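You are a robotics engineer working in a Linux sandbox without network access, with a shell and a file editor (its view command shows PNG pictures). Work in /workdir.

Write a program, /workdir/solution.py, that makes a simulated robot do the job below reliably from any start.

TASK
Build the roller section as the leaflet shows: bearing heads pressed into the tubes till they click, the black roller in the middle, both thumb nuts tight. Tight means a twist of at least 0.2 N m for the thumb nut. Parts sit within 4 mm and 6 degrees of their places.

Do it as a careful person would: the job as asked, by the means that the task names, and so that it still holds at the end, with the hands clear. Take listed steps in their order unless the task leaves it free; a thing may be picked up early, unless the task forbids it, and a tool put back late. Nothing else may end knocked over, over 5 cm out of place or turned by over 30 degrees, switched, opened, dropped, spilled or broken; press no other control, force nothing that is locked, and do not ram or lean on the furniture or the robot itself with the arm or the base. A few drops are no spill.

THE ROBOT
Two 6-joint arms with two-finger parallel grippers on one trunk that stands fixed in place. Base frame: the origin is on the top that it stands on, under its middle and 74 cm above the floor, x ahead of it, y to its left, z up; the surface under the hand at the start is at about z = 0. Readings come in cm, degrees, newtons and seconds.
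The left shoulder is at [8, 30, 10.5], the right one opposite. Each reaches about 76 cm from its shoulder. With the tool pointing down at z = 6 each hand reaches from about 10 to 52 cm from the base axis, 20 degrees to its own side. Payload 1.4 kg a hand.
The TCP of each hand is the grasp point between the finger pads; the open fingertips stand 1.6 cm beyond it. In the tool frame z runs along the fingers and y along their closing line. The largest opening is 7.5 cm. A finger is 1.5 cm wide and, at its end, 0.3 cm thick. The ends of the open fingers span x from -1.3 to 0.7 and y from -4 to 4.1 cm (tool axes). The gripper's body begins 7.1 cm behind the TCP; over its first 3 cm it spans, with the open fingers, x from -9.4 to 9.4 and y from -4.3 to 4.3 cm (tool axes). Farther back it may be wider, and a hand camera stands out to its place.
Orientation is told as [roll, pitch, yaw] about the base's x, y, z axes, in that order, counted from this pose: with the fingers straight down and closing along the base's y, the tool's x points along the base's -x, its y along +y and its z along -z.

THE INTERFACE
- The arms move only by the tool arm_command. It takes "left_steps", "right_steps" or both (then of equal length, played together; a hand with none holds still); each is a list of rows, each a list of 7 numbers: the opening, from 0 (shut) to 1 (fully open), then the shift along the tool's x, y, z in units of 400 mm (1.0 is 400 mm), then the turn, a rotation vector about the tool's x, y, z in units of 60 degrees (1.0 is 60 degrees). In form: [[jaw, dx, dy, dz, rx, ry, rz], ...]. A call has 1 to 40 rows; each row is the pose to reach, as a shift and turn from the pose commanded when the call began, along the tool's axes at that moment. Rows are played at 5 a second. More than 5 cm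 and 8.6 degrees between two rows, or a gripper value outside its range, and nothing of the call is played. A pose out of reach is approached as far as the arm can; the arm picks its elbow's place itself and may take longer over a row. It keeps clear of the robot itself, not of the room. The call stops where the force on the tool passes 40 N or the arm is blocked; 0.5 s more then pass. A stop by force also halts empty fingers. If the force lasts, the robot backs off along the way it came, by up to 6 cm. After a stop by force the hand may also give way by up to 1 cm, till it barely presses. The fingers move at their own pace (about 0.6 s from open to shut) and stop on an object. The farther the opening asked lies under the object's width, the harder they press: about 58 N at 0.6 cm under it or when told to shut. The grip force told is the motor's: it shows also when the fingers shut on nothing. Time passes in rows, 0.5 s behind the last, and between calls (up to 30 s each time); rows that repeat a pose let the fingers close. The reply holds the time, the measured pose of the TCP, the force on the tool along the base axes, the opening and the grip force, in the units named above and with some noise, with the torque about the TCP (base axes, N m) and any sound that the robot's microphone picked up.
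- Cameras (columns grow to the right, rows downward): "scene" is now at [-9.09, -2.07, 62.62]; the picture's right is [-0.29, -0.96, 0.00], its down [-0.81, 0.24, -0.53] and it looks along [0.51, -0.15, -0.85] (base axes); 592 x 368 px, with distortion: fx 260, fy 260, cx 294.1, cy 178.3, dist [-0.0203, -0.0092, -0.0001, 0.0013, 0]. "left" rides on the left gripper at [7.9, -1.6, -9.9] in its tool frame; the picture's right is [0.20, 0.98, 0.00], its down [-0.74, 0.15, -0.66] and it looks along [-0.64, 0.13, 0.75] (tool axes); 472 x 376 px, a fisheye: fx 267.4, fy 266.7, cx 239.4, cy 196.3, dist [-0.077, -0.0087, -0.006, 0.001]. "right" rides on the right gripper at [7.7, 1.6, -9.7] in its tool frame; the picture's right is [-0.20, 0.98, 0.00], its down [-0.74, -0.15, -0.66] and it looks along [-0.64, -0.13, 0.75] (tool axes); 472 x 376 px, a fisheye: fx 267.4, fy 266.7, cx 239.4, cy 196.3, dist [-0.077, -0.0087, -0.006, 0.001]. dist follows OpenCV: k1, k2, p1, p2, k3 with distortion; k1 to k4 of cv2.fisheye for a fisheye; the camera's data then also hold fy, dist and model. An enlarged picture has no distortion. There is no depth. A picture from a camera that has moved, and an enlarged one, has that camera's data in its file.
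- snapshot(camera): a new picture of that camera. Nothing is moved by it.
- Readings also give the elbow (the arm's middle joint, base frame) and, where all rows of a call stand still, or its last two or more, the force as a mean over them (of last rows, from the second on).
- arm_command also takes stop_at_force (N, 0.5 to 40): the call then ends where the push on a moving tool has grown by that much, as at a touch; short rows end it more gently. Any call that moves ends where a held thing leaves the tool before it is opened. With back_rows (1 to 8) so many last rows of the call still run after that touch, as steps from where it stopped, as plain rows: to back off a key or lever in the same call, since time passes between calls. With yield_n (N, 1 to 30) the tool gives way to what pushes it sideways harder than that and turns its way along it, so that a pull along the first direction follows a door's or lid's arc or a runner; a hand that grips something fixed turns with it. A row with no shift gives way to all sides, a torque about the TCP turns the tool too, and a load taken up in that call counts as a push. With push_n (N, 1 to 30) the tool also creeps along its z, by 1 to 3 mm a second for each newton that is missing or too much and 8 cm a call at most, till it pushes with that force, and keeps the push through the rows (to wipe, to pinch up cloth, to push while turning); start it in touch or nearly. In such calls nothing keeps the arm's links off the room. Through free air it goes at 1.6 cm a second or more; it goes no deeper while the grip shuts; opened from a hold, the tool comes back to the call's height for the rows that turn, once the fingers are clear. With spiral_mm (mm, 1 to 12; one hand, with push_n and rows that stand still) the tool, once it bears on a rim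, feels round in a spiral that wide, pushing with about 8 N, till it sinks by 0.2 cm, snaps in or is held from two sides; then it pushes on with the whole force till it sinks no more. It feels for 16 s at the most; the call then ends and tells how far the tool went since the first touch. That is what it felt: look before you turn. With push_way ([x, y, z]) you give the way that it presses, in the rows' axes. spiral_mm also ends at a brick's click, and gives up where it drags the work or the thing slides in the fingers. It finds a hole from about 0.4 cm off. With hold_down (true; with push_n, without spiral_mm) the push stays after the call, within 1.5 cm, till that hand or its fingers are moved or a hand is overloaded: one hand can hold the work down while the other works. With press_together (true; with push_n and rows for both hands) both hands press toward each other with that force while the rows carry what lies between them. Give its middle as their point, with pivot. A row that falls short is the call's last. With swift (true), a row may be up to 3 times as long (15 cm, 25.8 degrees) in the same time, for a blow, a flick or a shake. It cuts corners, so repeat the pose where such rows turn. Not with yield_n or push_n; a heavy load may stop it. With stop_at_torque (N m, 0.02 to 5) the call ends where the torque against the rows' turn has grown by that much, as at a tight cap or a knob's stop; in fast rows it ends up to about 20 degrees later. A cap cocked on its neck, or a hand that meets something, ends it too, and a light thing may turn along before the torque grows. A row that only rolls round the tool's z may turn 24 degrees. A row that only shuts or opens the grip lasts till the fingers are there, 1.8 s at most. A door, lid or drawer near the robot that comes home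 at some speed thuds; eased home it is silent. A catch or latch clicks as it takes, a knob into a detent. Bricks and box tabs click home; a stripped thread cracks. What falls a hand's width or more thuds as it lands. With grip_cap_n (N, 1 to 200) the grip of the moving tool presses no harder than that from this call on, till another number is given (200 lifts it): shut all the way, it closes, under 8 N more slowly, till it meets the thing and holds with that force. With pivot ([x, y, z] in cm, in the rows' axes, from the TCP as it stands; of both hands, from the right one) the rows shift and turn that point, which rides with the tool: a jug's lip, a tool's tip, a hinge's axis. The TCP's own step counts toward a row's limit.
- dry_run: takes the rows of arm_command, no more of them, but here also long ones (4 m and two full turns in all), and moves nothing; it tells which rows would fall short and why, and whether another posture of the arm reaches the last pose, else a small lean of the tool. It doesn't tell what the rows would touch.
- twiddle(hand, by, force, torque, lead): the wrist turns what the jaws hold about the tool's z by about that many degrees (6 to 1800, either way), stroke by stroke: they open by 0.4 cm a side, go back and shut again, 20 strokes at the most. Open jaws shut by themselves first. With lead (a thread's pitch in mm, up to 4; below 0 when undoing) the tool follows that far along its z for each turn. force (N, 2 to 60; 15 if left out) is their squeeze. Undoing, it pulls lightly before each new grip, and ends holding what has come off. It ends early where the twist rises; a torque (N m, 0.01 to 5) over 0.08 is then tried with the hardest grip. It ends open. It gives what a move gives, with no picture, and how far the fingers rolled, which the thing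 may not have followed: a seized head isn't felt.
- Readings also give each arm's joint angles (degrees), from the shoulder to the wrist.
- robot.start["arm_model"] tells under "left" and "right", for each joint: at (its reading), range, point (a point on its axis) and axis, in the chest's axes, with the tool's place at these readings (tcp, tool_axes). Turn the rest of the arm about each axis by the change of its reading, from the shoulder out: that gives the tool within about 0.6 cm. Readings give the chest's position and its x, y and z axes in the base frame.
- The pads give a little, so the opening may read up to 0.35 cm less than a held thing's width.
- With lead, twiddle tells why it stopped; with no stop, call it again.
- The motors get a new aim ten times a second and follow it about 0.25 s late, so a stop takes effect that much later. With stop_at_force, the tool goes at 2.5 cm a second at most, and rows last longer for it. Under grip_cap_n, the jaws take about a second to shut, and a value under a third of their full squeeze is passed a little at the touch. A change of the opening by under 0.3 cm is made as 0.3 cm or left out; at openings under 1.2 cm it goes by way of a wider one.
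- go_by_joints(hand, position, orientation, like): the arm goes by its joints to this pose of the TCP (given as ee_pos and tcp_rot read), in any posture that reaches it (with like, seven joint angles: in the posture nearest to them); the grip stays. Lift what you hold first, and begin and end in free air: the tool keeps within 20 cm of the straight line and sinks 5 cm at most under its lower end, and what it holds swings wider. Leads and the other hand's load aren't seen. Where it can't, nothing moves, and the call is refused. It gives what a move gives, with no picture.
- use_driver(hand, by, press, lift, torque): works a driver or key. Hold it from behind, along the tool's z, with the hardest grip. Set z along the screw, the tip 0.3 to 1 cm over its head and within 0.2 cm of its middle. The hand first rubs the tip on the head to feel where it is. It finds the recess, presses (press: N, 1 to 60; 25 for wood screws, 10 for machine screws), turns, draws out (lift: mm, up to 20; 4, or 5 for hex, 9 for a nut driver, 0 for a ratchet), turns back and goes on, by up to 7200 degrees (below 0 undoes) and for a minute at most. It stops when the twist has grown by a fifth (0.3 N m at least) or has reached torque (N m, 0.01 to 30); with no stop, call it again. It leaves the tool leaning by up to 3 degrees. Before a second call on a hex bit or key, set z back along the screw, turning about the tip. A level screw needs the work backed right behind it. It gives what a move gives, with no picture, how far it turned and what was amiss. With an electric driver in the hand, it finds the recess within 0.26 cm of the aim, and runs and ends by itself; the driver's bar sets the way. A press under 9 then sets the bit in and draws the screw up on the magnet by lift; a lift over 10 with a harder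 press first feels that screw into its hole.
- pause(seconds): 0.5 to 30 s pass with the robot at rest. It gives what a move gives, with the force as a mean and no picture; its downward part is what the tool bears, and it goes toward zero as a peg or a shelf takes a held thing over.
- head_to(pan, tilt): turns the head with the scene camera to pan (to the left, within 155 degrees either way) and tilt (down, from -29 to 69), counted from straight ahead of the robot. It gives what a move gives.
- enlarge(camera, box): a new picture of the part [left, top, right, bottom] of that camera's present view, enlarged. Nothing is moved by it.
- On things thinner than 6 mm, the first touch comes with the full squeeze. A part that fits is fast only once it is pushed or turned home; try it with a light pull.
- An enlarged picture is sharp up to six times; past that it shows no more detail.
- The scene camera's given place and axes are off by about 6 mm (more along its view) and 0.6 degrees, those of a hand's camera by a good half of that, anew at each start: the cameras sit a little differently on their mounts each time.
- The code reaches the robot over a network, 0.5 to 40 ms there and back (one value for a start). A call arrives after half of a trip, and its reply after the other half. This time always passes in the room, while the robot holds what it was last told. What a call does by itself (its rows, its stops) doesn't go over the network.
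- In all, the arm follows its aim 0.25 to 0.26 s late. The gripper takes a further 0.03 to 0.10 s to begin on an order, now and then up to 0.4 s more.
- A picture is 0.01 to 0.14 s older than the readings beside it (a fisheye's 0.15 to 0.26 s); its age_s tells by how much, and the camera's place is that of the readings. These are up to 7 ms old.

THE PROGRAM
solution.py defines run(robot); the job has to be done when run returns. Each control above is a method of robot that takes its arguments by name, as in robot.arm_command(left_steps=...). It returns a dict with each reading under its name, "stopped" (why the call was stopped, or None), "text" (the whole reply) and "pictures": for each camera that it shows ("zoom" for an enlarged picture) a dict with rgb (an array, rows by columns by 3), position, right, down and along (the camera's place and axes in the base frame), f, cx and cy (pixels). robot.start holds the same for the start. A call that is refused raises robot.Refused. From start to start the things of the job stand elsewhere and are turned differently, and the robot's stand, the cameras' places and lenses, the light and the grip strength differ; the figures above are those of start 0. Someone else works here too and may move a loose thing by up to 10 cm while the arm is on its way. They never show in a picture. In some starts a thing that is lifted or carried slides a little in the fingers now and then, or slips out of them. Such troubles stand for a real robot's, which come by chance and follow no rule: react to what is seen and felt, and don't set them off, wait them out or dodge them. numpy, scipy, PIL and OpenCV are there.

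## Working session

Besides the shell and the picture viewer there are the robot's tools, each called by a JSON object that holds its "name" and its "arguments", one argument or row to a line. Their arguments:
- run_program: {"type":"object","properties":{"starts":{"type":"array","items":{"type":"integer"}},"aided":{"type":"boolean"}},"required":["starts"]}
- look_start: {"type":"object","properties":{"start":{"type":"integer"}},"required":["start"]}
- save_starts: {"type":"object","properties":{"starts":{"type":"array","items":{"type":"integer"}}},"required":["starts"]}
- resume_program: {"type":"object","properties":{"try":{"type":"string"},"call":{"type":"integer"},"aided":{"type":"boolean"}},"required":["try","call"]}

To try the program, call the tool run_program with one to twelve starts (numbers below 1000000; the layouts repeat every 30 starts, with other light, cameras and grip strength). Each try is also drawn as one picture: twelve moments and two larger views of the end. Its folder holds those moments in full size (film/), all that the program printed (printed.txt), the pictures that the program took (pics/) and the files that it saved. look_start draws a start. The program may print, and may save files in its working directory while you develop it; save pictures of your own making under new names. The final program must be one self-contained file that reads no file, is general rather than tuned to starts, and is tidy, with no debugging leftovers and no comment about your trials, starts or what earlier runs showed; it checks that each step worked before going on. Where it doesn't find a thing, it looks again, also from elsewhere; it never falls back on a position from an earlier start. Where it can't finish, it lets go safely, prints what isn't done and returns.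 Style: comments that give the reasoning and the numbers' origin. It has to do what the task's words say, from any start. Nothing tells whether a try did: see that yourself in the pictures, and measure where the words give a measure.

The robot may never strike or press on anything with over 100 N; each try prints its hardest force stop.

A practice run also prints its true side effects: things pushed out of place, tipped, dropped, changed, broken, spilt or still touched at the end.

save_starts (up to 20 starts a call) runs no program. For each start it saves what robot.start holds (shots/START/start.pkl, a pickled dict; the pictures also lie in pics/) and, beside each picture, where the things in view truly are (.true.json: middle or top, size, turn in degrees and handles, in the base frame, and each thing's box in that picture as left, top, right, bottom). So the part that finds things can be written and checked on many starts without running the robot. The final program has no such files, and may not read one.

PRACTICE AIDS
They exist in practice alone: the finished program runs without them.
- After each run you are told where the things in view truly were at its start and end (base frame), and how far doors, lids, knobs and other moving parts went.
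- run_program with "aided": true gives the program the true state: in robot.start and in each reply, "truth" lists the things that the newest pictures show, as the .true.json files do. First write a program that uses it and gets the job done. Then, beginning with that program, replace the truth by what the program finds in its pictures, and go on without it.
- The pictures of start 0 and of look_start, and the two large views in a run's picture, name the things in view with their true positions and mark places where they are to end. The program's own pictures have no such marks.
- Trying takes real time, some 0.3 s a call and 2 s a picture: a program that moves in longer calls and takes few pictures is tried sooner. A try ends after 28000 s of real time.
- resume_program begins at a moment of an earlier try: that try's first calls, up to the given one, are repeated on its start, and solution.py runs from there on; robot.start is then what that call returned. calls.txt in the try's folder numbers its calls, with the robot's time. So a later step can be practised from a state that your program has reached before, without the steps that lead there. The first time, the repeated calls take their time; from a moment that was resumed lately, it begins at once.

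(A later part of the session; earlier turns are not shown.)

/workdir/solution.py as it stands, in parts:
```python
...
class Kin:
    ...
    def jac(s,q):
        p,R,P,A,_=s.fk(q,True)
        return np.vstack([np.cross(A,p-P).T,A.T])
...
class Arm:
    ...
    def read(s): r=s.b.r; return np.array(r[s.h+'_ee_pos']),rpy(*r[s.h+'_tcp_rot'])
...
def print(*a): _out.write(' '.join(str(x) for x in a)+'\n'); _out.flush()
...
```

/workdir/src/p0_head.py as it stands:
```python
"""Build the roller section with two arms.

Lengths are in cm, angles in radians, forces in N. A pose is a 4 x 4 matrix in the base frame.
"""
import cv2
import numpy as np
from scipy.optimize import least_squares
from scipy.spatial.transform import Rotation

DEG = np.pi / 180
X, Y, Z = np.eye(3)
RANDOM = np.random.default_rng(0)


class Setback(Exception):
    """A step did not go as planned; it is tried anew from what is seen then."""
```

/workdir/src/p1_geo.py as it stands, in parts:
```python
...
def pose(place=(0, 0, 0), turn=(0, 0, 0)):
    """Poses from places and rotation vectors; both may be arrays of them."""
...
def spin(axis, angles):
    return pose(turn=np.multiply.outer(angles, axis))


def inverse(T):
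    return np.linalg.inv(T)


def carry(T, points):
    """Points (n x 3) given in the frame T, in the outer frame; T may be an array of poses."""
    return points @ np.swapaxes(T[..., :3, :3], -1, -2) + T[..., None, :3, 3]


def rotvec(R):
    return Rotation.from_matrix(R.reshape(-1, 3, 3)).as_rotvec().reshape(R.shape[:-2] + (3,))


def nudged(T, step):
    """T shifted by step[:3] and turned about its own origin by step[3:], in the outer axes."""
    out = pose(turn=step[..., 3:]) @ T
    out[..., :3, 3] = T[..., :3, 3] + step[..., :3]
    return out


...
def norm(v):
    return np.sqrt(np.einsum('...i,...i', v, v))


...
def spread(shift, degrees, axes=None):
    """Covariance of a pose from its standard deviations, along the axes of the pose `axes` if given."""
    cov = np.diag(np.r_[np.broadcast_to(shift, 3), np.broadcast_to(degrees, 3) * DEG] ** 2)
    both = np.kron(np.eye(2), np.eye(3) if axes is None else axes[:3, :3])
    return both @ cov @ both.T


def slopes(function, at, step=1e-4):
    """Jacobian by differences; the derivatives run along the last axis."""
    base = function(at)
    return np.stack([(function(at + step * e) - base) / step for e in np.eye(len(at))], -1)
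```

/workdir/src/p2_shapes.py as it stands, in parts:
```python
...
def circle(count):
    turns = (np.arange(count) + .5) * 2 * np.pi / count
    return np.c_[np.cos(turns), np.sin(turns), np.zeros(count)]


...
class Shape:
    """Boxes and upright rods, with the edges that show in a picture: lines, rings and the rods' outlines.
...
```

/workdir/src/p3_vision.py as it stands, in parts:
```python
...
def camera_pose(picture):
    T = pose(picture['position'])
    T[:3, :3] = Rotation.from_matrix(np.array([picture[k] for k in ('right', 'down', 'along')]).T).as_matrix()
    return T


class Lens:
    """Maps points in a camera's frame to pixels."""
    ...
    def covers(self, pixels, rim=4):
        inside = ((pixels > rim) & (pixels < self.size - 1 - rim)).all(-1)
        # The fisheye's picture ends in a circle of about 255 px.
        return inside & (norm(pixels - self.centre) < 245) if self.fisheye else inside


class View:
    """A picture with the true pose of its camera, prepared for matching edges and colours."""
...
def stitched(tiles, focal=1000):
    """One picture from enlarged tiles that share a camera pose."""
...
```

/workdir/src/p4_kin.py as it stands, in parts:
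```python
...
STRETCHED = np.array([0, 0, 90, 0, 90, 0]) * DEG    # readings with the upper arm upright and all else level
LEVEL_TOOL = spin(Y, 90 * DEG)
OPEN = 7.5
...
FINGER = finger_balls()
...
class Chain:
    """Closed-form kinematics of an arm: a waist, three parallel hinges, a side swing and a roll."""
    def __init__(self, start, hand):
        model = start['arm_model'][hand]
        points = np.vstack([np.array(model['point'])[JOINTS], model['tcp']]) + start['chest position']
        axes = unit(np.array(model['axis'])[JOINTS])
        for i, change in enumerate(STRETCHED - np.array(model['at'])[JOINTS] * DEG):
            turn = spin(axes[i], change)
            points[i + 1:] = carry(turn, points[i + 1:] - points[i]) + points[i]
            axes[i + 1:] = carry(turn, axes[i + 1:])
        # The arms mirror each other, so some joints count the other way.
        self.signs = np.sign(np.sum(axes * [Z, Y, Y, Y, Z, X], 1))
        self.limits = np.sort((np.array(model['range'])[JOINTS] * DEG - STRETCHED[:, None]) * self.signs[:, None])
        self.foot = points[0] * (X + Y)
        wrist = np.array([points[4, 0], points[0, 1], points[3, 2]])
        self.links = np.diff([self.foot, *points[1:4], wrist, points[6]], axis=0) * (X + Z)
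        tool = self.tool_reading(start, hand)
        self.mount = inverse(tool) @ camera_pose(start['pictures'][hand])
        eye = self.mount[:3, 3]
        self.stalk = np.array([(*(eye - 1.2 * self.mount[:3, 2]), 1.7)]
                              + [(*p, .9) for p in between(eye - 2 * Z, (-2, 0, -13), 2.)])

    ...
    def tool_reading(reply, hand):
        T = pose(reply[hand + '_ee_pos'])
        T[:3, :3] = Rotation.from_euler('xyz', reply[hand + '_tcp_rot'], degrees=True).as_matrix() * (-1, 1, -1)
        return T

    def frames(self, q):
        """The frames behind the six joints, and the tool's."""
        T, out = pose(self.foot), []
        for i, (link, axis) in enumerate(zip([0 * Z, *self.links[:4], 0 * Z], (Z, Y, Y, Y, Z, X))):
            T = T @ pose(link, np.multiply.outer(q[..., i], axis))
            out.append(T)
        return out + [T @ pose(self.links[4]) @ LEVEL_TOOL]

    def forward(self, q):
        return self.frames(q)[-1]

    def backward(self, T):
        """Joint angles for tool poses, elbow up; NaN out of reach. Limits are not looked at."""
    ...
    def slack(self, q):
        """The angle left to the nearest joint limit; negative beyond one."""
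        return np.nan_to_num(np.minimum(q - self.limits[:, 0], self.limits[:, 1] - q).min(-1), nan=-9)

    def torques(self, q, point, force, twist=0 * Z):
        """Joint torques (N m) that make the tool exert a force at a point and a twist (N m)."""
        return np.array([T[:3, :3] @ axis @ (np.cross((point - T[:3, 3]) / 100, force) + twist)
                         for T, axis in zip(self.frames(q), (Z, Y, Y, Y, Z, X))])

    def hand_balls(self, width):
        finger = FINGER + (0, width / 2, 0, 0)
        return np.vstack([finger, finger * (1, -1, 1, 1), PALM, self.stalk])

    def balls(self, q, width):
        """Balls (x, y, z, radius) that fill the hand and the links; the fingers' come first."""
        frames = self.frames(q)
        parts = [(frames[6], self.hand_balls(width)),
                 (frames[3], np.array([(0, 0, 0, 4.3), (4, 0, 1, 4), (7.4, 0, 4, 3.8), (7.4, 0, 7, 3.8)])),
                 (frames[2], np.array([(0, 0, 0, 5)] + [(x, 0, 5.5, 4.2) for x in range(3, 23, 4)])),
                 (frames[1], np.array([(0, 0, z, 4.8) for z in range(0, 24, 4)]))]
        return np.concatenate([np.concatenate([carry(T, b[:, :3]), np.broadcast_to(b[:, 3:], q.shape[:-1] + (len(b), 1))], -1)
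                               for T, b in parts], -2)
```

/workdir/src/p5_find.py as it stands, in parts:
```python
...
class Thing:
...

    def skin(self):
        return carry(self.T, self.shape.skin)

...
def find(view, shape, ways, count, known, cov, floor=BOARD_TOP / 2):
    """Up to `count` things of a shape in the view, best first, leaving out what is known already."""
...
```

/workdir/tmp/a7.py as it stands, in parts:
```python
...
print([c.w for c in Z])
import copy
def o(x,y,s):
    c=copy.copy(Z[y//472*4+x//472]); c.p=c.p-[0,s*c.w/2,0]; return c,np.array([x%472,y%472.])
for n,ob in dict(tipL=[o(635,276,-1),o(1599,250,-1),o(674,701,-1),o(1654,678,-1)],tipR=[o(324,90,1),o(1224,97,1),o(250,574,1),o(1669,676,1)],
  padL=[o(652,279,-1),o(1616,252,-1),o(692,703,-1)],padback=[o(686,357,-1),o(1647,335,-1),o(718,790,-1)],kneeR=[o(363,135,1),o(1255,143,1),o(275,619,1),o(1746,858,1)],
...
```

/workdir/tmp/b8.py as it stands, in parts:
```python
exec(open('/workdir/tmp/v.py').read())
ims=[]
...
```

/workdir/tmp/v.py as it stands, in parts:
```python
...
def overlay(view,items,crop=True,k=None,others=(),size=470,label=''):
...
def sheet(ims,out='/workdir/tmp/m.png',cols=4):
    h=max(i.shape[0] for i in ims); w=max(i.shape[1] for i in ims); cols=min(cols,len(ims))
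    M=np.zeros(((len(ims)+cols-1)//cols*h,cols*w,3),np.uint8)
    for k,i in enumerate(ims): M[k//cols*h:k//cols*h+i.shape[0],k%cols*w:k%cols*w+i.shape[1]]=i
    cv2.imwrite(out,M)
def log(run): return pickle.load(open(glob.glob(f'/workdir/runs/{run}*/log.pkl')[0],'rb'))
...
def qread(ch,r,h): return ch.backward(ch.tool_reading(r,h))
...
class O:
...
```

View /workdir/tmp/m.png

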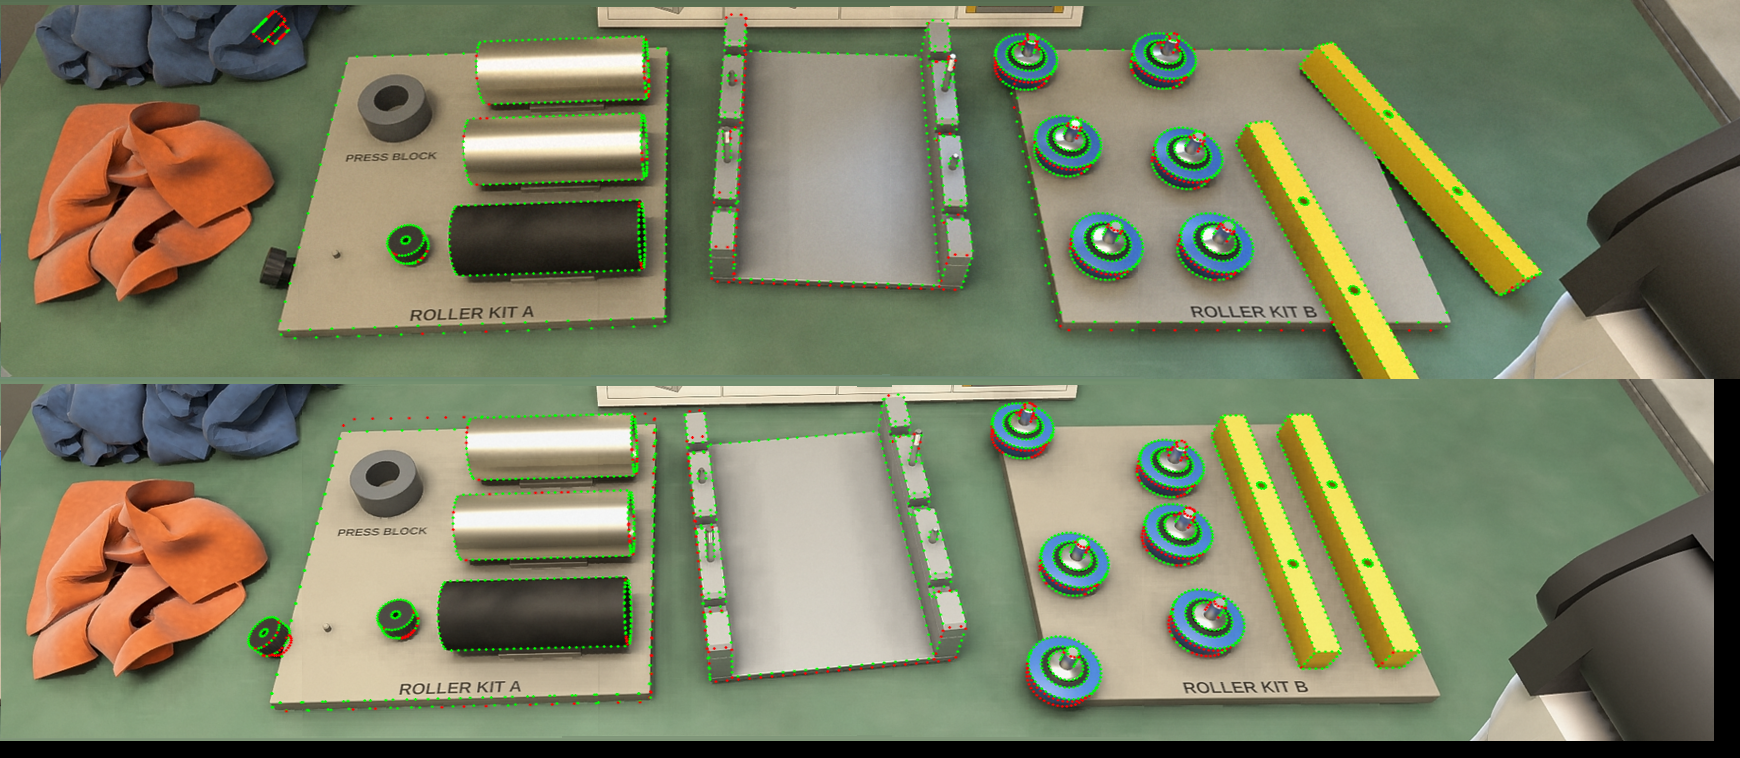

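```bash
cd /workdir/src && python - <<'E'
s=open('p4_kin.py').read()
a=s.index('    def torques'); b=s.index('    def hand_balls')
s=s[:a]+'''    def torques(self, q, point, force, twist=0 * Z):
        """Joint torques (N m) that make the hand exert a twist (N m), and a force at a point of the tool frame."""
        frames = self.frames(q)
        at = carry(frames[6], np.array([point], float))[..., 0, :]
        return np.stack([np.sum(T[..., :3, :3] @ axis * (np.cross((at - T[..., :3, 3]) / 100, force) + twist), -1)
                         for T, axis in zip(frames, AXES)], -1)

'''+s[b:]
s=s.replace("zip([0 * Z, *self.links[:4], 0 * Z], (Z, Y, Y, Y, Z, X))","zip([0 * Z, *self.links[:4], 0 * Z], AXES)").replace("axes * [Z, Y, Y, Y, Z, X]","axes * AXES")
s=s.replace("LEVEL_TOOL = ","AXES = np.array([Z, Y, Y, Y, Z, X])\nLEVEL_TOOL = ")
s=s.replace('''    def balls(self, q, width):
        """Balls (x, y, z, radius) that fill the hand and the links; the fingers' come first."""''','''    def balls(self, q, width):
        """Balls (x, y, z, radius) that fill the fingers, the palm and the links, in that order."""''')
open('p4_kin.py','w').write(s)
s=open('p5_find.py').read()
s=s.replace('''    def skin(self):
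        return''','''    def bounds(self):
        middle, half = self.middle(), np.abs(self.T[:3, :3]) @ (self.shape.high - self.shape.low) / 2
        return middle - half, middle + half

    def skin(self):
        return''')
open('p5_find.py','w').write(s)
s=open('p0_head.py').read()
s=s.replace("import cv2\n","import copy\n\nimport cv2\n")
open('p0_head.py','w').write(s)
E
cat > p6_arm.py <<'E'
# ---------------------------------------------------------------- driving an arm

# Each joint acts as a spring toward its aim; the force readings give the stiffness (N m per radian).
STIFFNESS = np.array([80, 80, 80, 10, 10, 10])
# How far a joint comes to rest behind its aim, and the link behind its motor, as measured in slow moves.
FRICTION = np.array([.35, .8, .8, .5, .6, .65]) * DEG
PLAY = np.array([.2, .06, .04, .1, .13, .25]) * DEG
# What is unknown about an arm, as standard deviations: the joints' zeros, the foot's place, the camera's
# place and turn on its mount, and how far the joints bend per N m of the hand's weight.
ARM_DOUBT = np.r_[np.array([1, 1, 1, 4, 2, 3]) * DEG, 1.5, 1.5, 1, .5, .5, .8, np.full(3, .4 * DEG),
                  np.array([.01, .1, .2, .6, .6, .01]) * DEG]
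HAND_WEIGHT, HAND_MIDDLE = 10, (-4.4, 0, -10)


class Cloud:
    """Balls as an obstacle."""

    def __init__(self, balls):
        self.balls = balls

    def bounds(self):
        return (self.balls[:, :3] - self.balls[:, 3:]).min(0), (self.balls[:, :3] + self.balls[:, 3:]).max(0)

    def distance(self, points):
        return (cdist(points, self.balls[:, :3]) - self.balls[:, 3]).min(1)


class Arm:
    """One arm, driven by its true joint angles: its errors, friction and load are allowed for here."""

    def __init__(self, cell, hand):
        self.cell, self.hand = cell, hand
        self.side = 1 if hand == 'left' else -1
        self.read = Chain(cell.reply, hand)
        self.set_errors(0 * ARM_DOUBT)
        self.aim, self.aim_sure = self.motors(), False
        self.way = np.zeros(6)          # the way that each joint last moved, -1 to 1
        self.trim = np.zeros(6)         # what settling has added to the aim
        self.opening = OPEN
        self.held, self.grip = None, np.eye(4)

    def set_errors(self, errors):
        self.errors, self.true = errors, copy.copy(self.read)
        self.true.foot = self.read.foot + errors[6:9]
        self.true.mount = self.read.mount @ pose(errors[9:12], errors[12:15])
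        self.true.limits = self.read.limits + errors[:6, None]

    def bend(self, q, way):
        """True joint angles less read ones."""
        return self.errors[:6] - way * PLAY + self.errors[15:] * self.read.torques(q, HAND_MIDDLE, -HAND_WEIGHT * Z)

    def motors(self):
        return self.read.backward(Chain.tool_reading(self.cell.reply, self.hand))

    def q(self):
        motors = self.motors()
        return motors + self.bend(motors, self.way)

    def tool(self):
        return self.true.forward(self.q())

    def width(self):
        return self.cell.reply[self.hand + '_grip_width']

    def balls(self):
        return self.true.balls(self.q(), self.width())

    def camera(self, picture, way=None):
        """The true pose of the hand's camera for one of its pictures."""
        motors = self.read.backward(camera_pose(picture) @ inverse(self.read.mount))
        return self.true.forward(motors + self.bend(motors, self.way if way is None else way)) @ self.true.mount

    def load(self, q):
        """Joint torques that bear what the hand holds."""
        if self.held is None:
            return 0 * q
        return self.true.torques(q, carry(self.grip, self.held.shape.middle[None])[0], self.held.weight * Z)

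    def aims(self, path, torques=0):
        """The aims under which the arm follows a finely sampled path, and the joints' ways along it."""
        ways = [self.way]
        for step in np.diff(path, axis=0):
            ways.append(np.clip(ways[-1] + step / (.06 * DEG), -1, 1))
        ways = np.array(ways)
        motors = path - self.bend(path - self.errors[:6], ways)
        return motors + ways * FRICTION + self.trim + (self.load(path) + torques) / STIFFNESS, ways

    def command(self, aims, **options):
        """Play one row for each aim; returns why the arm stopped early, if it did."""
        poses = self.read.forward(np.clip(aims, *(self.read.limits + (.3 * DEG, -.3 * DEG)).T))
        for first in range(0, len(poses), 40):
            steps = inverse(self.read.forward(self.aim)) @ poses[first:first + 40]
            rows = np.c_[np.full(len(steps), self.opening / OPEN), steps[:, :3, 3] / 40, rotvec(steps[:, :3, :3]) / (60 * DEG)]
            reply = self.cell.call('arm_command', **{self.hand + '_steps': rows.tolist()}, **options)
            self.aim = self.read.backward(poses[first:first + 40][-1])
            stop = reply['stopped'] or ('fell short' if 'as far as the arm can' in reply['text'] else None)
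            if stop or options:
                self.recover_aim()
            if stop:
                return stop
        return None

    def recover_aim(self):
        """After a call that went its own way: the force read is the joints' pull toward their aims."""
        reply = self.cell.call('pause', seconds=.6)
        force = reply.get(self.hand + '_mean force', reply[self.hand + '_contact_force'])
        motors = self.motors()
        self.aim = motors - self.read.torques(motors, 0 * Z, np.array(force), np.array(reply[self.hand + '_moment'])) / STIFFNESS
        self.aim_sure = False

    def renew_aim(self):
        """Make the aim exactly known again, by the one call that takes an absolute pose. Only in free air."""
        aim = np.clip(self.aim, *(self.read.limits + (.3 * DEG, -.3 * DEG)).T)
        T = self.read.forward(aim)
        like = np.insert((aim * self.read.signs + STRETCHED) / DEG, 2, 0)
        turn = Rotation.from_matrix(T[:3, :3] * (-1, 1, -1)).as_euler('xyz', degrees=True)
        try:
            self.cell.call('go_by_joints', hand=self.hand, position=T[:3, 3].tolist(), orientation=turn.tolist(),
                           like=like.tolist())
            self.aim, self.aim_sure = aim, True
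        except self.cell.robot.Refused:
            pass        # the estimate serves till the next chance

    def follow(self, path, pace=1., torques=0, rest=0):
        """Go through true joint angles, easing in and out; pace 1 is 4.5 cm or 8 degrees a row."""
        path = refined(path)
        aims, ways = self.aims(path, torques)
        aims = refined(np.vstack([self.aim, aims]))
        steps = gap(*(self.read.forward(part) for part in (aims[1:], aims[:-1])))
        effort = np.r_[0, np.cumsum(np.maximum(norm(steps[:, :3]) / 4.5, norm(steps[:, 3:]) / (8 * DEG)) + 1e-9)]
        count = int(np.ceil(effort[-1] / pace + 1.3))
        speeds = np.minimum(np.minimum(np.arange(1, count + 1) * .5, np.arange(count, 0, -1) * .37), 1)
        marks = np.r_[np.cumsum(speeds) / speeds.sum(), np.ones(rest)] * effort[-1]
        stop = self.command(np.stack([np.interp(marks, effort, column) for column in aims.T], 1))
        self.way = ways[-1]
        if stop:
            raise Setback(f'the {self.hand} arm stopped: {stop}')

    def line(self, goal, start=None):
        """True joint angles along the straight line to a tool pose."""
        start = self.tool() if start is None else start
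        step = gap(goal, start)
        count = int(max(norm(step[:3]) / .5, norm(step[3:]) / (2 * DEG))) + 2
        return self.true.backward(nudged(start, np.outer(np.linspace(0, 1, count), step)))

    def slide(self, goal, pace=.35):
        path = self.line(goal)
        if self.true.slack(path).min() < -DEG:
            raise Setback(f'the {self.hand} arm does not reach')
        self.follow(path, pace)

    def settle(self, goal, within=.07, tries=4):
        """Correct what friction and an ill-known load have left; returns the miss in cm."""
        target = self.true.backward(goal)
        for attempt in range(tries + 1):
            miss = gap(goal, self.tool())
            miss = max(norm(miss[:3]), 8 * norm(miss[3:]))
            if miss < within or attempt == tries or not miss < 4:
                return miss
            error = target - self.q()
            moves = np.abs(error) > np.array([.05, .06, .06, .09, .1, .2]) * DEG
            way = np.where(moves, np.sign(error), self.way)
            # A joint that reverses must first cross its friction and play; a little short, lest it overshoot.
            aim = self.aim + moves * (.9 * error + (way - self.way) * (.85 * FRICTION + PLAY))
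            stop = self.command(np.array([(self.aim + aim) / 2, aim]))
            self.way, self.trim = way, 0 * self.trim
            self.trim = aim - self.aims(self.q()[None])[0][0]
            if stop:
                raise Setback(f'the {self.hand} arm stopped: {stop}')

    def jaws(self, opening):
        self.opening = float(np.clip(opening, 0, OPEN))
        self.command(np.array([self.aim] * 2))

    def room(self, q, obstacles, width=None, held=None, grip=None, far=3.):
        """For each posture, the least distance from the arm and what it carries to the obstacles and the top."""
        balls = self.true.balls(q, self.width() if width is None else width)
        foot = self.true.foot
        hand = balls[:, :len(self.true.hand_balls(0))]
        balls[:, 2 * len(FINGER):, 3] += .4         # all but the fingers is known less well
        if held is not None:
            skin = carry(self.true.forward(q) @ grip, held.skin[::1 + len(held.skin) // 150])
            load = np.dstack([skin, np.full(skin.shape[:2], .1)])
            balls, hand = np.hstack([balls, load]), np.hstack([hand, load])
        room = np.minimum((balls[..., 2] - balls[..., 3]).min(1), far)
        # The hand against its own foot and upper arm.
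        own = carry(self.true.frames(q)[1], np.outer((-6, 0, 6, 12, 18), Z))
        own[:, 0] = foot + 3 * Z
        room = np.minimum(room, (norm(hand[:, ::3, None, :3] - own[:, None]) - hand[:, ::3, None, 3] - 5.5).min((1, 2)))
        for obstacle in obstacles:
            low, high = obstacle.bounds()
            reach = balls[..., 3:] + far
            rows, columns = np.nonzero(((balls[..., :3] > low - reach) & (balls[..., :3] < high + reach)).all(-1))
            if len(rows):
                np.minimum.at(room, rows, obstacle.distance(balls[rows, columns, :3]) - balls[rows, columns, 3])
        return room

    def route(self, goal, margin=2.):
        """A path of up to three legs to a posture that keeps a margin, or near its ends as much as they leave."""
        obstacles = self.cell.obstacles(self)
        load = (self.held.shape, self.grip) if self.held else (None, None)

        def room(q):
            return self.room(q, obstacles, None, *load, far=margin + .1)

        ends = np.array([self.q(), goal])
        tools, allowed = self.true.forward(ends), room(ends) - .25

        def clear(q):
            away = norm(self.true.forward(q)[:, None, :3, 3] - tools[:, :3, 3])
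            return room(q) > np.minimum((allowed + .2 * np.maximum(away - 1, 0)).min(1), margin)

        def passable(path):
            fine = refined(path, 2 * DEG)
            return all(clear(part).all() for part in (fine[4::8], fine) if len(part))

        if passable(ends):
            return ends
        for scatter in (.1, .2, .3, .45, .6, .8, 1.1):
            # Detours lift the hand more often than not: the shoulder and elbow turn back.
            noise = RANDOM.normal(size=(60, 2, 6)) * (.4, .4, .4, .7, .5, .5) + (0, -.5, -.3, 0, 0, 0)
            along = RANDOM.uniform(0, .5, (60, 2, 1)) ** 2 * 2 * (ends[::-1] - ends)
            vias = np.clip(ends + along + scatter * noise, *(self.true.limits + (5 * DEG, -5 * DEG)).T)
            vias = vias[clear(vias.reshape(-1, 6)).reshape(-1, 2).all(1)]
            paths = [np.vstack([ends[0], via, ends[1]]) for via in vias]
            for path in sorted(paths, key=lambda path: norm(np.diff(path, axis=0)).sum())[:12]:
                if passable(path):
                    return path
        raise Setback(f'no free way for the {self.hand} arm')

    def travel(self, goal, margin=2.):
        if not self.aim_sure:
            self.renew_aim()
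        self.trim = 0 * self.trim
        self.follow(self.route(goal, margin), .7 if self.held else 1.)

    def park(self):
        """Swing out sideways, clear of the scene camera's view of the top."""
        goal = np.array([105 * self.side, 15, -5, 62, 0, 0]) * DEG
        if norm(self.q() - goal) > 10 * DEG:
            self.travel(goal, 3.)


def refined(path, step=.5 * DEG):
    """A path through joint angles with further points, so that no joint moves more than a step between two."""
    legs = [np.linspace(a, b, int(np.abs(b - a).max() / step) + 2)[1:] for a, b in zip(path, path[1:])]
    return np.vstack([path[:1], *legs])


E
sed -i 's/^from scipy.spatial.transform/from scipy.spatial.distance import cdist\n&/' p0_head.py
cat > p7_cell.py <<'E'
# ---------------------------------------------------------------- the work place

class Cell:
    """The robot, its calibration and what it knows of the things before it."""

    def __init__(self, robot):
        self.robot, self.reply = robot, robot.start
        self.left, self.right = self.arms = [Arm(self, hand) for hand in ('left', 'right')]
        self.things = []
        self.fixtures = [Thing(Shape([rod(4.5, (0, 60))], pitch=9), pose())]      # the camera's mast
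        self.fixtures += [Thing(Shape([box((-4, 4), (-10.5, 10.5), (0, .8))], pitch=9), pose(arm.read.foot))
                          for arm in self.arms]
        self.scene, self.scene_lens = None, None

    def call(self, name, **arguments):
        reply = getattr(self.robot, name)(**arguments)
        if 'left_ee_pos' in reply:
            self.reply = reply
            for arm in self.arms:
                if arm.held:
                    arm.held.T = arm.tool() @ arm.grip
        return reply

    def other(self, arm):
        return self.right if arm is self.left else self.left

    def obstacles(self, arm, but=(), with_arm=True):
        things = [thing for thing in self.things + self.fixtures if thing is not arm.held and thing not in but]
        if with_arm:
            balls = self.other(arm).balls()
            things += [Cloud(part) for part in np.split(balls, [2 * len(FINGER), len(arm.true.hand_balls(0))])]
        return things

    def balls(self):
        return np.vstack([arm.balls() for arm in self.arms])

    def aim_head(self):
        self.call('head_to', pan=0, tilt=55)
        picture = self.call('snapshot', camera='scene')['pictures']['scene']
        self.scene, self.scene_lens = camera_pose(picture), Lens(picture)
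        return picture

    def survey(self):
        """The whole top, four times enlarged, with both arms out of the way."""
        for arm in self.arms:
            arm.park()
        corners = np.array([(x, y, z) for x in (14, 52) for y in (-60, 48) for z in (0, 6)])
        pixels = self.scene_lens.pixels(carry(inverse(self.scene), corners))
        left, top = (pixels.min(0) + pixels.max(0)) / 2 - (2 * 142, 88)
        tiles = [self.call('enlarge', camera='scene', box=[u, v, u + 146, v + 92])['pictures']['zoom']
                 for u in range(int(np.clip(left, 0, 20)), 450, 142) for v in (int(top), int(top) + 88)]
        return View(stitched(tiles), self.scene, self.balls())

    def calibrate(self, arm, frame, count=8):
        """Find an arm's errors from pictures that its camera takes of the frame, whose pose is known."""
        records, doubt = [], np.diag(ARM_DOUBT ** 2)

        def misplaced(errors, picture, way, seen):
            arm.set_errors(errors)
            return gap(arm.camera(picture, way) @ seen, frame.T)

        def residuals(errors):
            return np.concatenate([errors / ARM_DOUBT] + [weight @ misplaced(errors, *rest) for weight, *rest in records])

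        for q in self.viewpoints(arm, frame, count):
            arm.travel(q, 4.)
            picture, errors = self.call('snapshot', camera=arm.hand)['pictures'][arm.hand], arm.errors
            view = View(picture, arm.camera(picture), self.balls())
            effect = slopes(lambda e: misplaced(e, picture, arm.way, inverse(view.T) @ frame.T), errors)
            cov = 1.5 * effect @ doubt @ effect.T + spread(.15, .3)
            others = [thing for thing in self.things if thing is not frame]
            sight = max((fit(view, FRAME, frame.T, cov, others) for _ in range(3)), key=lambda sight: sight.score)
            sight = fit(view, FRAME, sight.T, spread(1, 3), others, search=False)
            note('cal', arm.hand, sight.edges, sight.count, gap(sight.T, frame.T))
            if sight.edges > .55:
                # Beyond the fit, the joints' play leaves about 0.04 cm and 0.1 degrees unexplained.
                weight = np.linalg.inv(np.linalg.cholesky(sight.cov + spread(.04, .1)))
                records.append((weight, picture, arm.way, inverse(view.T) @ sight.T))
                solved = least_squares(residuals, errors, loss='soft_l1', x_scale=ARM_DOUBT, max_nfev=12)
                errors, doubt = solved.x, np.linalg.inv(solved.jac.T @ solved.jac)
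            arm.set_errors(errors)
        note('errors', arm.hand, errors / np.r_[[DEG] * 6, [1] * 6, [DEG] * 9], solved.fun[len(errors):].std())
        return records

    def viewpoints(self, arm, frame, count):
        """Postures with the frame in clear view that together tell most about the arm's errors."""
        n = 4000
        eyes = pose(frame.T[:3, 3] + 3 * Z) @ spin(Z, RANDOM.uniform(0, 360 * DEG, n)) @ spin(Y, RANDOM.uniform(0, 55 * DEG, n))
        # The frame is kept in the picture's upper half: the hand fills the lower one.
        eyes = eyes @ pose(np.outer(RANDOM.uniform(19, 29, n), Z), RANDOM.uniform(0, 360 * DEG, (n, 1)) * Z)
        eyes = eyes @ spin(X, (180 - RANDOM.uniform(15, 28, n)) * DEG)
        q = arm.true.backward(eyes @ inverse(arm.true.mount))
        q = q[arm.true.slack(q) > 8 * DEG][:250]
        q = q[arm.room(q, self.obstacles(arm), far=5) > 4.5]
        seen = inverse(arm.true.forward(q) @ arm.true.mount) @ frame.T

        def misplaced(errors):
            arm.set_errors(errors)
            return gap(arm.true.forward(q + arm.bend(q, 0)) @ arm.true.mount @ seen, frame.T)

        errors = arm.errors
        effects = slopes(misplaced, errors) * ARM_DOUBT / np.r_[[.06] * 3, [.15 * DEG] * 3][:, None]
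        arm.set_errors(errors)
        known, chosen = np.eye(len(errors)), []
        for _ in range(count):
            gains = np.linalg.slogdet(known + np.swapaxes(effects, 1, 2) @ effects)[1]
            gains[chosen] = 0
            chosen.append(gains.argmax())
            known += effects[chosen[-1]].T @ effects[chosen[-1]]
        tour = [arm.q()]
        while chosen:
            chosen.sort(key=lambda i: -np.abs(q[i] - tour[-1]).max())
            tour.append(q[chosen.pop()])
        return tour[1:]

    def close_up(self, arm, points, margin=1.):
        """A view of some points, enlarged as far as they allow; by the hand's camera, or with no arm the scene's."""
        T, lens = (arm.tool() @ arm.true.mount, arm.lens) if arm else (self.scene, self.scene_lens)
        local = carry(inverse(T), points)
        pixels = lens.pixels(local)
        pixels = pixels[lens.covers(pixels)]
        if not len(pixels):
            raise Setback('what was to be looked at is out of the picture')
        half = (pixels.max(0) - pixels.min(0)) / 2 + margin * lens.focal / norm(local).mean()
        half = np.maximum(half, half.max() * .6)
        corners = np.clip((pixels.max(0) + pixels.min(0)) / 2 + np.outer((-1, 1), np.maximum(half, 35)), 0, lens.size)
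        name = arm.hand if arm else 'scene'
        if arm and half.max() > 150:
            picture = self.call('snapshot', camera=name)['pictures'][name]
        else:
            picture = self.call('enlarge', camera=name, box=[int(c) for c in corners.ravel()])['pictures']['zoom']
        return View(picture, arm.camera(picture) if arm else self.scene, self.balls())


E
sed -i "s/^        self.set_errors(0 \* ARM_DOUBT)/        self.lens = Lens(cell.reply['pictures'][hand])\n&/" p6_arm.py
cd /workdir; cat > dev/dbg.py <<'E'
# ---- development only
import pickle as _pk, time as _tm, traceback as _tb
np.set_printoptions(precision=2,suppress=True,linewidth=220)
_out=open('out.txt','w'); _S={'t':0,'n':0,'truth':None}; _LOG=[]; _VIEWS=[]; _FITS=[]
def note(*a):
    _out.write(f"[{_S['n']}|{_S['t']:.0f}] "+' '.join(f'{x:.2f}' if isinstance(x,(float,np.floating)) else str(x) for x in a)+'\n'); _out.flush()
class _Proxy:
    def __init__(s,robot): s._r=robot; s.start=robot.start; s.Refused=robot.Refused; _LOG.append(('start',{},_strip(robot.start))); _S['truth']=robot.start.get('truth')
    def __getattr__(s,name):
        def f(**k):
            _S['n']+=1
            try: r=getattr(s._r,name)(**k)
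            except s.Refused as e:
                note('REFUSED',name,str(e)[:300]); _LOG.append((name,k,{'refused':str(e)})); raise
            _S['t']=r.get('time_s',_S['t']); _S['truth']=r.get('truth',_S['truth']); _LOG.append((name,k,_strip(r)))
            ex=[l for l in r['text'].split('\n') if l and not l.startswith(('left_','right_','time_s','chest','head pan'))]
            if name not in('snapshot','enlarge') and ex and not (len(ex)==1 and len(ex[0])<0): note('  >',name,' / '.join(ex)[:400])
            return r
        return f
def _strip(r): return {k:({c:{a:(b.shape if a=='rgb' else b) for a,b in p.items()} for c,p in v.items()} if k=='pictures' else v) for k,v in r.items()}
_vi=View.__init__
def _vinit(s,picture,T,balls=np.zeros((0,4))):
    _vi(s,picture,T,balls); s.id=len(_VIEWS); p=dict(picture)
    if 'position' not in p: cv2.imwrite(f'survey{s.id}.png',p['rgb'][...,::-1]); p['rgb']=f'survey{s.id}.png'
    else: p['rgb']=_S['n']
    _VIEWS.append((p,T,balls.astype(np.float32)))
View.__init__=_vinit
def _name(shape):
    return getattr(shape,'key',None) or next((k for k,v in globals().items() if v is shape),None)
_fit=fit
def fit(view,shape,guess,cov,others=(),search=True):
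    s=_fit(view,shape,guess,cov,others,search)
    if isinstance(_VIEWS[view.id][0]['rgb'],int): _FITS.append(dict(view=view.id,n=_S['n'],shape=_name(shape),guess=guess,cov=cov,others=[(_name(o.shape),o.T) for o in others],T=s.T,edges=s.edges,colour=s.colour,count=s.count,search=search))
    return s
_EXTRA={}
_run=run
def run(robot):
    t=_tm.time()
    try: _run(_Proxy(robot))
    except BaseException: note(_tb.format_exc()); print(_tb.format_exc()[-600:])
    finally:
        note('real',_tm.time()-t,'cpu',_tm.process_time()); _pk.dump(dict(log=_LOG,views=_VIEWS,fits=_FITS,extra=_EXTRA),open('dbg.pkl','wb'))
E
cat > dev/x1.py <<'E'
def run(robot):
    c=Cell(robot); c.fixtures.append(Thing(Shape([box((56,70),(-60,60),(0,30))],pitch=9),pose()))
    c.fixtures.append(Thing(Shape([box((15,56),(-60,60),(0,6))],pitch=9),pose()))
    c.aim_head(); v=c.survey(); c.fixtures.pop(); c.call('snapshot',camera='scene'); _EXTRA['truth']=_S['truth']
    f=find(v,FRAME,[spin(Z,a*DEG) for a in range(0,180,3)],1,[],spread(.8,(.7,.7,2)),FEET)[0]
    F=pose(f.T[:3,3]*(1,1,0),Z*np.arctan2(f.T[1,0],f.T[0,0])); c.scene=F@inverse(f.T)@c.scene; f.T=F; note('frame',F[:3,3],f.sight.edges)
    c.things=[f]; c.fixtures.append(Thing(Shape([box((15,56),(-60,60),(0,4))],pitch=9),pose()))
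    for a in c.arms:
        a.jaws(OPEN)
        c.calibrate(a,f,N_CAL); a.park()
    if not ZOOMS: return
    c.fixtures.pop()
    th=_EXTRA['truth']
    for a,names in ((c.right,['bearing head','side guide']),(c.left,['thumb nut','steel roller tube','rubber roller tube'])):
        for n in names:
            t=min((t for t in th if t['name']==n),key=lambda t:t['centre'][0]); P=np.array(t['centre']); m=6000
            e=pose(P)@spin(Z,RANDOM.uniform(0,360*DEG,m))@spin(Y,RANDOM.uniform(25*DEG,75*DEG,m))@pose(np.outer(RANDOM.uniform(14,20,m),Z),RANDOM.uniform(0,360*DEG,(m,1))*Z)@spin(X,(180-RANDOM.uniform(10,30,m))*DEG)
            q=a.true.backward(e@inverse(a.true.mount)); k=np.flatnonzero(a.true.slack(q)>6*DEG)[:400]
            ob=c.obstacles(a)+[Thing(Shape([box((15,56),(-60,60),(0,5.5))],pitch=9),pose())]
            k=k[a.room(q[k],ob)>1.5]; k=k[np.argsort(e[k,2,3])]
            for i in k[[0,len(k)//8,len(k)//3]] if len(k) else []:
                c.fixtures.append(ob[-1]); a.travel(q[i]); c.fixtures.pop(); G=a.true.forward(q[i]); e0=gap(G,a.tool()); n0=_S['n']; miss=a.settle(G)
                note(n,'arrive',e0[:3],'settled',miss,_S['n']-n0,a.trim/DEG)
                c.close_up(a,P+circle(8)*(6.5 if 'tube' in n else 2.5 if 'head' in n else 1.5 if 'nut' in n else 6))
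        c.fixtures.append(ob[-1]); a.park(); c.fixtures.pop()
N_CAL=16; ZOOMS=True
E
cat > mk.sh <<'E'
#!/bin/bash
# mk.sh main.py : development build
cd /workdir; cat src/p[0-9]*.py "$@" dev/dbg.py > solution.py; python -m py_compile solution.py; wc -l solution.py
E
chmod +x mk.sh; ./mk.sh dev/x1.py
```

```text
1124 solution.py
```

{"name": "run_program", "arguments": {
  "starts": [0],
  "aided": true
}}

```text
start 0: the program ran to its end; ended at 109 s after 82 calls; force stops 0; side effects: none; picture: runs/011_start0/film.png
truly, at the start (base frame, cm): roller frame middle [39.2, -6.9, 4.4], turned -92.0 degrees; steel roller tube middle [45.9, 14.6, 3.7], turned 2.0 degrees; rubber roller tube middle [29.9, 14.0, 3.7], turned 2.0 degrees; steel roller tube middle [37.9, 14.3, 3.7], turned 2.0 degrees; side guide middle [29.4, -40.9, 2.4], turned 98.0 degrees; side guide middle [37.9, -50.7, 2.1], turned 113.0 degrees; bearing head middle [48.0, -22.8, 3.1], turned -136.0 degrees; bearing head middle [48.1, -34.1, 3.1], turned -168.0 degrees; bearing head middle [39.2, -24.6, 3.1], turned -107.0 degrees; bearing head middle [38.0, -33.5, 3.1], turned 90.0 degrees; bearing head middle [30.0, -25.7, 3.1], turned 90.0 degrees; bearing head middle [30.0, -33.5, 3.1], turned 90.0 degrees; thumb nut middle [28.9, 34.0, 1.2], turned -170.0 degrees; thumb nut middle [30.1, 24.5, 2.1], turned 92.0 degrees; bearing board middle [37.5, -35.5, 0.6], turned -90.0 degrees; tube board middle [37.3, 19.8, 1.8], turned -88.0 degrees
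truly, at the end (base frame, cm): roller frame middle [39.2, -6.9, 4.4], turned -92.0 degrees; steel roller tube middle [45.9, 14.6, 3.7], turned 2.0 degrees; rubber roller tube middle [29.9, 14.0, 3.7], turned 2.0 degrees; steel roller tube middle [37.9, 14.3, 3.7], turned 2.0 degrees; side guide middle [29.4, -40.9, 2.4], turned 98.0 degrees; side guide middle [37.9, -50.7, 2.1], turned 113.0 degrees; bearing head middle [48.0, -22.8, 3.1], turned -136.0 degrees; bearing head middle [48.1, -34.1, 3.1], turned -168.0 degrees; bearing head middle [39.2, -24.6, 3.1], turned -107.0 degrees; bearing head middle [38.0, -33.5, 3.1], turned 90.0 degrees; bearing head middle [30.0, -25.7, 3.1], turned 90.0 degrees; bearing head middle [30.0, -33.5, 3.1], turned 90.0 degrees; thumb nut middle [28.9, 34.0, 1.2], turned -170.0 degrees; thumb nut middle [30.1, 24.5, 2.1], turned 92.0 degrees; leaflet middle [63.5, -8.0, 13.3], turned -90.0 degrees; tube board middle [37.3, 19.8, 1.8], turned -88.0 degrees
ile "solution.py", line 1121, in run
    try: _run(_Proxy(robot))
         ~~~~^^^^^^^^^^^^^^^
  File "solution.py", line 1066, in run
    c.calibrate(a,f,N_CAL); a.park()
                            ~~~~~~^^
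  File "solution.py", line 914, in park
    self.travel(goal, 3.)
    ~~~~~~~~~~~^^^^^^^^^^
  File "solution.py", line 908, in travel
    self.follow(self.route(goal, margin), .7 if self.held else 1.)
                ~~~~~~~~~~^^^^^^^^^^^^^^
  File "solution.py", line 902, in route
    raise Setback(f'no free way for the {self.hand} arm')
<run_path>.Setback: no free way for the right arm
```

```bash
cd /workdir; cut -c1-230 runs/011_start0/out.txt | grep -v "^ " | awk '!/> arm_command/ || c++<3' | head -70
```

```text
[4|6]   > arm_command left joints allow a turn about the tool's z of: [120.0, -120.0]
[6|10]   > arm_command right joints allow a turn about the tool's z of: [120.0, -120.0]
[15|10] frame [39.26 -7.31 -0.  ] 0.77
[16|21]   > arm_command left joints allow a turn about the tool's z of: [120.0, -120.0]
[18|27] cal left 0.75 275 [-1.76  0.34 -0.15 -0.01  0.07 -0.03]
[20|28] cal left 0.79 307 [ 0.16  0.1  -0.14 -0.02  0.04 -0.  ]
[22|30] cal left 0.74 306 [ 1.43  0.75  0.73 -0.   -0.05  0.02]
[24|35] cal left 0.73 318 [ 1.91  1.71  0.81  0.02  0.   -0.04]
[26|37] cal left 0.75 319 [-0.14  0.23  0.12 -0.01  0.01 -0.  ]
[28|39] cal left 0.72 321 [-0.37 -0.2  -0.21 -0.01  0.01 -0.01]
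[30|41] cal left 0.72 321 [ 0.02 -0.29  0.02 -0.02  0.01 -0.  ]
[32|43] cal left 0.71 319 [ 0.01 -0.18  0.19 -0.01  0.   -0.  ]
[34|45] cal left 0.69 320 [-0.1  -0.01 -0.06 -0.    0.01 -0.  ]
[36|47] cal left 0.70 319 [-0.05  0.06 -0.02  0.    0.01 -0.  ]
[38|49] cal left 0.71 317 [-0.08  0.07 -0.08 -0.    0.01  0.  ]
[40|51] cal left 0.72 318 [ 0.03  0.01 -0.01 -0.    0.    0.  ]
[42|52] cal left 0.70 319 [-0.02 -0.01  0.17 -0.    0.   -0.  ]
[44|55] cal left 0.70 319 [-0.01 -0.09  0.   -0.    0.   -0.01]
[46|57] cal left 0.70 319 [0.03 0.04 0.02 0.   0.   0.  ]
[48|61] cal left 0.73 264 [-0.15  0.21 -0.27  0.01 -0.01 -0.04]
[48|61] errors left [ 3.47  0.85  0.63 -5.13  1.32  2.2  -2.52 -2.38 -1.41 -0.09  0.94 -2.01 -0.9   0.5   0.58 -0.   -0.11  0.28  0.23  1.79 -0.  ] 3.64
[52|77] cal right 0.79 216 [ 1.73  1.31  0.66  0.04 -0.08 -0.04]
[54|82] cal right 0.81 335 [-0.06  1.91  0.74  0.01 -0.03  0.03]
[56|85] cal right 0.83 307 [-0.21 -0.52  0.07 -0.    0.01  0.02]
[58|87] cal right 0.84 299 [-0.25 -0.05 -0.12  0.02  0.   -0.03]
[60|88] cal right 0.85 293 [ 0.01 -0.25 -0.41  0.02 -0.   -0.03]
[62|90] cal right 0.84 287 [ 0.04 -0.18 -0.01  0.01 -0.   -0.01]
[64|92] cal right 0.87 282 [ 0.03  0.11 -0.03  0.    0.    0.  ]
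[66|94] cal right 0.87 284 [-0.04  0.37  0.36  0.   -0.    0.01]
[68|96] cal right 0.87 279 [ 0.01  0.21  0.24  0.   -0.    0.  ]
[70|97] cal right 0.86 280 [-0.01  0.1   0.21  0.   -0.    0.  ]
[72|99] cal right 0.86 279 [ 0.08  0.06  0.19  0.   -0.   -0.  ]
[74|101] cal right 0.84 284 [-0.07 -0.01  0.03  0.    0.   -0.  ]
[76|103] cal right 0.86 283 [-0.03  0.08  0.02  0.01 -0.   -0.  ]
[78|105] cal right 0.88 280 [ 0.01  0.11  0.07  0.01 -0.   -0.  ]
[80|107] cal right 0.87 281 [ 0.04  0.11  0.09  0.   -0.   -0.  ]
[82|109] cal right 0.85 282 [-0.02  0.1   0.07  0.01 -0.   -0.  ]
[82|109] errors right [-0.13 -0.45 -3.08  9.62  0.68 -2.16  2.4  -0.38 -2.46  0.06  0.19 -0.98  0.53  0.42  0.23 -0.   -0.03 -0.19  0.01  0.28 -0.  ] 3.31
[82|109] Traceback (most recent call last):
<run_path>.Setback: no free way for the right arm

[82|109] real 113.95 cpu 40.31
```

```bash
cd /workdir; cat > tmp/w.py <<'E'
import sys,pickle,json,time,glob
for f in sorted(glob.glob('/workdir/src/p[0-9]*.py')): exec(compile(open(f).read(),f,'exec'))
src=open('/workdir/tmp/v.py').read(); exec(src[src.index('np.set_print'):])
def note(*a): print(*[f'{x:.2f}' if isinstance(x,(float,np.floating)) else x for x in a])
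class Run:
    def __init__(s,name):
        s.dir=glob.glob(f'/workdir/runs/{name}*')[0] if not glob.glob(f'/workdir/runs/{name}') else f'/workdir/runs/{name}'; d=pickle.load(open(s.dir+'/dbg.pkl','rb')); s.__dict__.update(d); s.start=int(s.dir.split('start')[1].split('_')[0])
    def picture(s,i):
        p=dict(s.views[i][0]); n=p['rgb']
        f=s.dir+'/'+n if isinstance(n,str) else glob.glob(f'{s.dir}/pics/{n:03d}_*.png')[0]
        p['rgb']=cv2.imread(f)[...,::-1].copy(); return p
    def view(s,i): return View(s.picture(i),*s.views[i][1:])
    def start_reply(s):
        r=dict(s.log[0][2]); r['pictures']={c:dict(p,rgb=np.zeros(p['rgb'],np.uint8)) for c,p in r['pictures'].items()}; return r
    def cell(s):
        class R: start=s.start_reply(); Refused=KeyError
        return Cell(R)
    def shape(s,n): return globals()[n] if isinstance(n,str) else ROLLERS[n]
    def show(s,f,size=450,**k):
        v=s.view(f['view']); return overlay(v,[(s.shape(f['shape']),f['T'])],others=[O(s.shape(n),T) for n,T in f['others'] if n],size=size,label=f"{f['n']} {f['shape']} {f['edges']:.2f} {f['colour']:.2f} {f['count']}",**k)
E
cat > tmp/c1.py <<'E'
exec(open('/workdir/tmp/w.py').read())
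R=Run('011_start0'); c=R.cell()
fs=[f for f in R.fits if not f['search']]
for f in fs:
    r=R.log[f['n']-1][2]; h=R.log[f['n']][1]['camera']; a=c.left if h=='left' else c.right
    T=camera_pose(R.views[f['view']][0])@inverse(a.read.mount)
    print(h,qread(a.read,r,h)/DEG,gap(T,Chain.tool_reading(r,h))*[1,1,1,57,57,57])
print(R.views[3][0])
sheet([R.show(f,size=440,crop=False) for f in fs[:4]+fs[-4:]])
E
python tmp/c1.py | cut -c1-400
```

```text
left [-37.58  21.04 -18.47  70.15  -7.2  -99.44] [-0.08 -0.01 -0.05  0.04 -0.08  0.  ]
left [ -39.64   27.3   -20.2    69.15  -11.46 -102.11] [-0.09  0.   -0.01 -0.   -0.06  0.02]
left [ -46.56   -1.11   16.47   46.64    3.42 -106.82] [-0.01  0.01 -0.05 -0.01 -0.06  0.02]
left [-61.7   34.98 -41.08  81.54  16.01   2.01] [ 0.07 -0.09  0.04 -0.03  0.12 -0.06]
left [-61.7   34.75 -41.21  82.66  16.67   2.75] [ 0.09 -0.12  0.05 -0.    0.16 -0.04]
left [-64.62  34.99 -40.58  82.83  18.66   0.19] [ 0.09 -0.1   0.03 -0.04  0.16 -0.03]
left [-63.93  35.25 -40.95  83.21  18.07  -0.34] [ 0.12 -0.1   0.02 -0.05  0.2   0.  ]
left [-63.84  35.15 -41.72  83.57  17.72   0.36] [ 0.07 -0.09  0.03  0.01  0.18 -0.03]
left [-64.67  35.02 -41.59  83.49  17.98  -0.38] [ 0.08 -0.14  0.01 -0.04  0.16  0.01]
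left [-64.33  35.23 -41.67  83.52  17.98   0.07] [ 0.09 -0.11  0.02 -0.04  0.13 -0.04]
left [-64.14  35.13 -41.5   83.4   17.58   0.57] [ 0.08 -0.09  0.01 -0.01  0.23 -0.03]
left [-64.13  35.06 -41.41  83.13  17.38   0.07] [ 0.1  -0.1   0.03 -0.01  0.21  0.  ]
left [-64.38  34.96 -41.78  83.43  17.39  -0.39] [ 0.06 -0.12  0.04  0.    0.2  -0.04]
left [-64.57  35.06 -42.04  83.71  17.45   0.23] [ 0.06 -0.07  0.02 -0.    0.17 -0.06]
left [-64.69  35.06 -41.56  83.53  17.75   0.22] [ 0.08 -0.09  0.04 -0.05  0.15 -0.01]
left [-65.67   1.27  17.03  43.29  15.41 105.89] [-0.07 -0.18  0.04  0.09  0.12 -0.05]
right [27.26  3.45  5.14 66.86 -2.18 99.93] [ 0.11 -0.    0.02  0.05  0.02 -0.1 ]
right [ 61.96  -3.38  17.96  48.21 -28.54 -37.14] [ 0.02 -0.1   0.01  0.08 -0.01  0.07]
right [ 63.28   6.04  17.25  49.9  -32.8  -88.15] [ 0.05 -0.11  0.03  0.06  0.17  0.01]
right [ 63.68   6.55  18.43  48.8  -33.   -89.  ] [ 0.06 -0.12  0.02  0.06  0.09  0.02]
right [ 62.69   6.45  21.14  46.13 -33.11 -89.34] [ 0.05 -0.11  0.02  0.11  0.06  0.05]
right [ 61.49   6.24  21.84  45.   -32.75 -88.92] [ 0.04 -0.12  0.02  0.09  0.09 -0.04]
right [ 61.31   6.56  22.17  44.35 -32.54 -88.64] [ 0.05 -0.13  0.02  0.11  0.14  0.  ]
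right [ 61.98   6.57  21.49  45.36 -32.52 -88.48] [ 0.06 -0.11  0.01  0.07  0.07  0.03]
right [ 62.26   6.52  21.35  45.96 -32.6  -88.03] [ 0.08 -0.11  0.03  0.11  0.12  0.02]
right [ 62.45   6.41  21.23  46.31 -32.65 -87.82] [ 0.05 -0.12  0.04  0.1   0.11 -0.01]
right [ 62.59   6.19  21.11  46.32 -32.79 -87.63] [ 0.07 -0.12  0.04  0.08  0.06  0.03]
right [ 62.87   6.08  21.19  46.06 -33.01 -87.8 ] [ 0.06 -0.14  0.05  0.1   0.13  0.03]
right [ 62.93   6.11  21.47  46.09 -33.02 -87.85] [ 0.05 -0.14  0.04  0.14  0.12  0.03]
right [ 62.73   5.99  21.47  46.31 -33.06 -87.98] [ 0.03 -0.1   0.05  0.07  0.09  0.01]
right [ 62.66   5.98  21.18  46.58 -33.1  -87.89] [ 0.07 -0.1   0.03  0.06  0.09  0.01]
right [ 62.91   5.9   20.97  46.97 -33.19 -87.01] [ 0.04 -0.12 -0.    0.13  0.12  0.06]
{'position': array([24.29, -5.21, 25.68]), 'right': array([-0.87,  0.23, -0.44]), 'down': array([0.01, 0.9 , 0.45]), 'along': array([ 0.49,  0.38, -0.78]), 'f': 267.4, 'cx': 239.4, 'cy': 196.3, 'fy': 266.7, 'dist': array([-0.08, -0.01, -0.01,  0.  ]), 'model': 'fisheye', 'age_s': 0.241, 'rgb': 22}Traceback (most recent call last):
  File "/workdir/tmp/c1.py", line 9, in <module>
    sheet([R.show(f,size=440,crop=False) for f in fs[:4]+fs[-4:]])
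           ~~~~~~^^^^^^^^^^^^^^^^^^^^^^^
  File "<string>", line 20, in show
  File "<string>", line 12, in view
  File "<string>", line 10, in picture
IndexError: list index out of range
```

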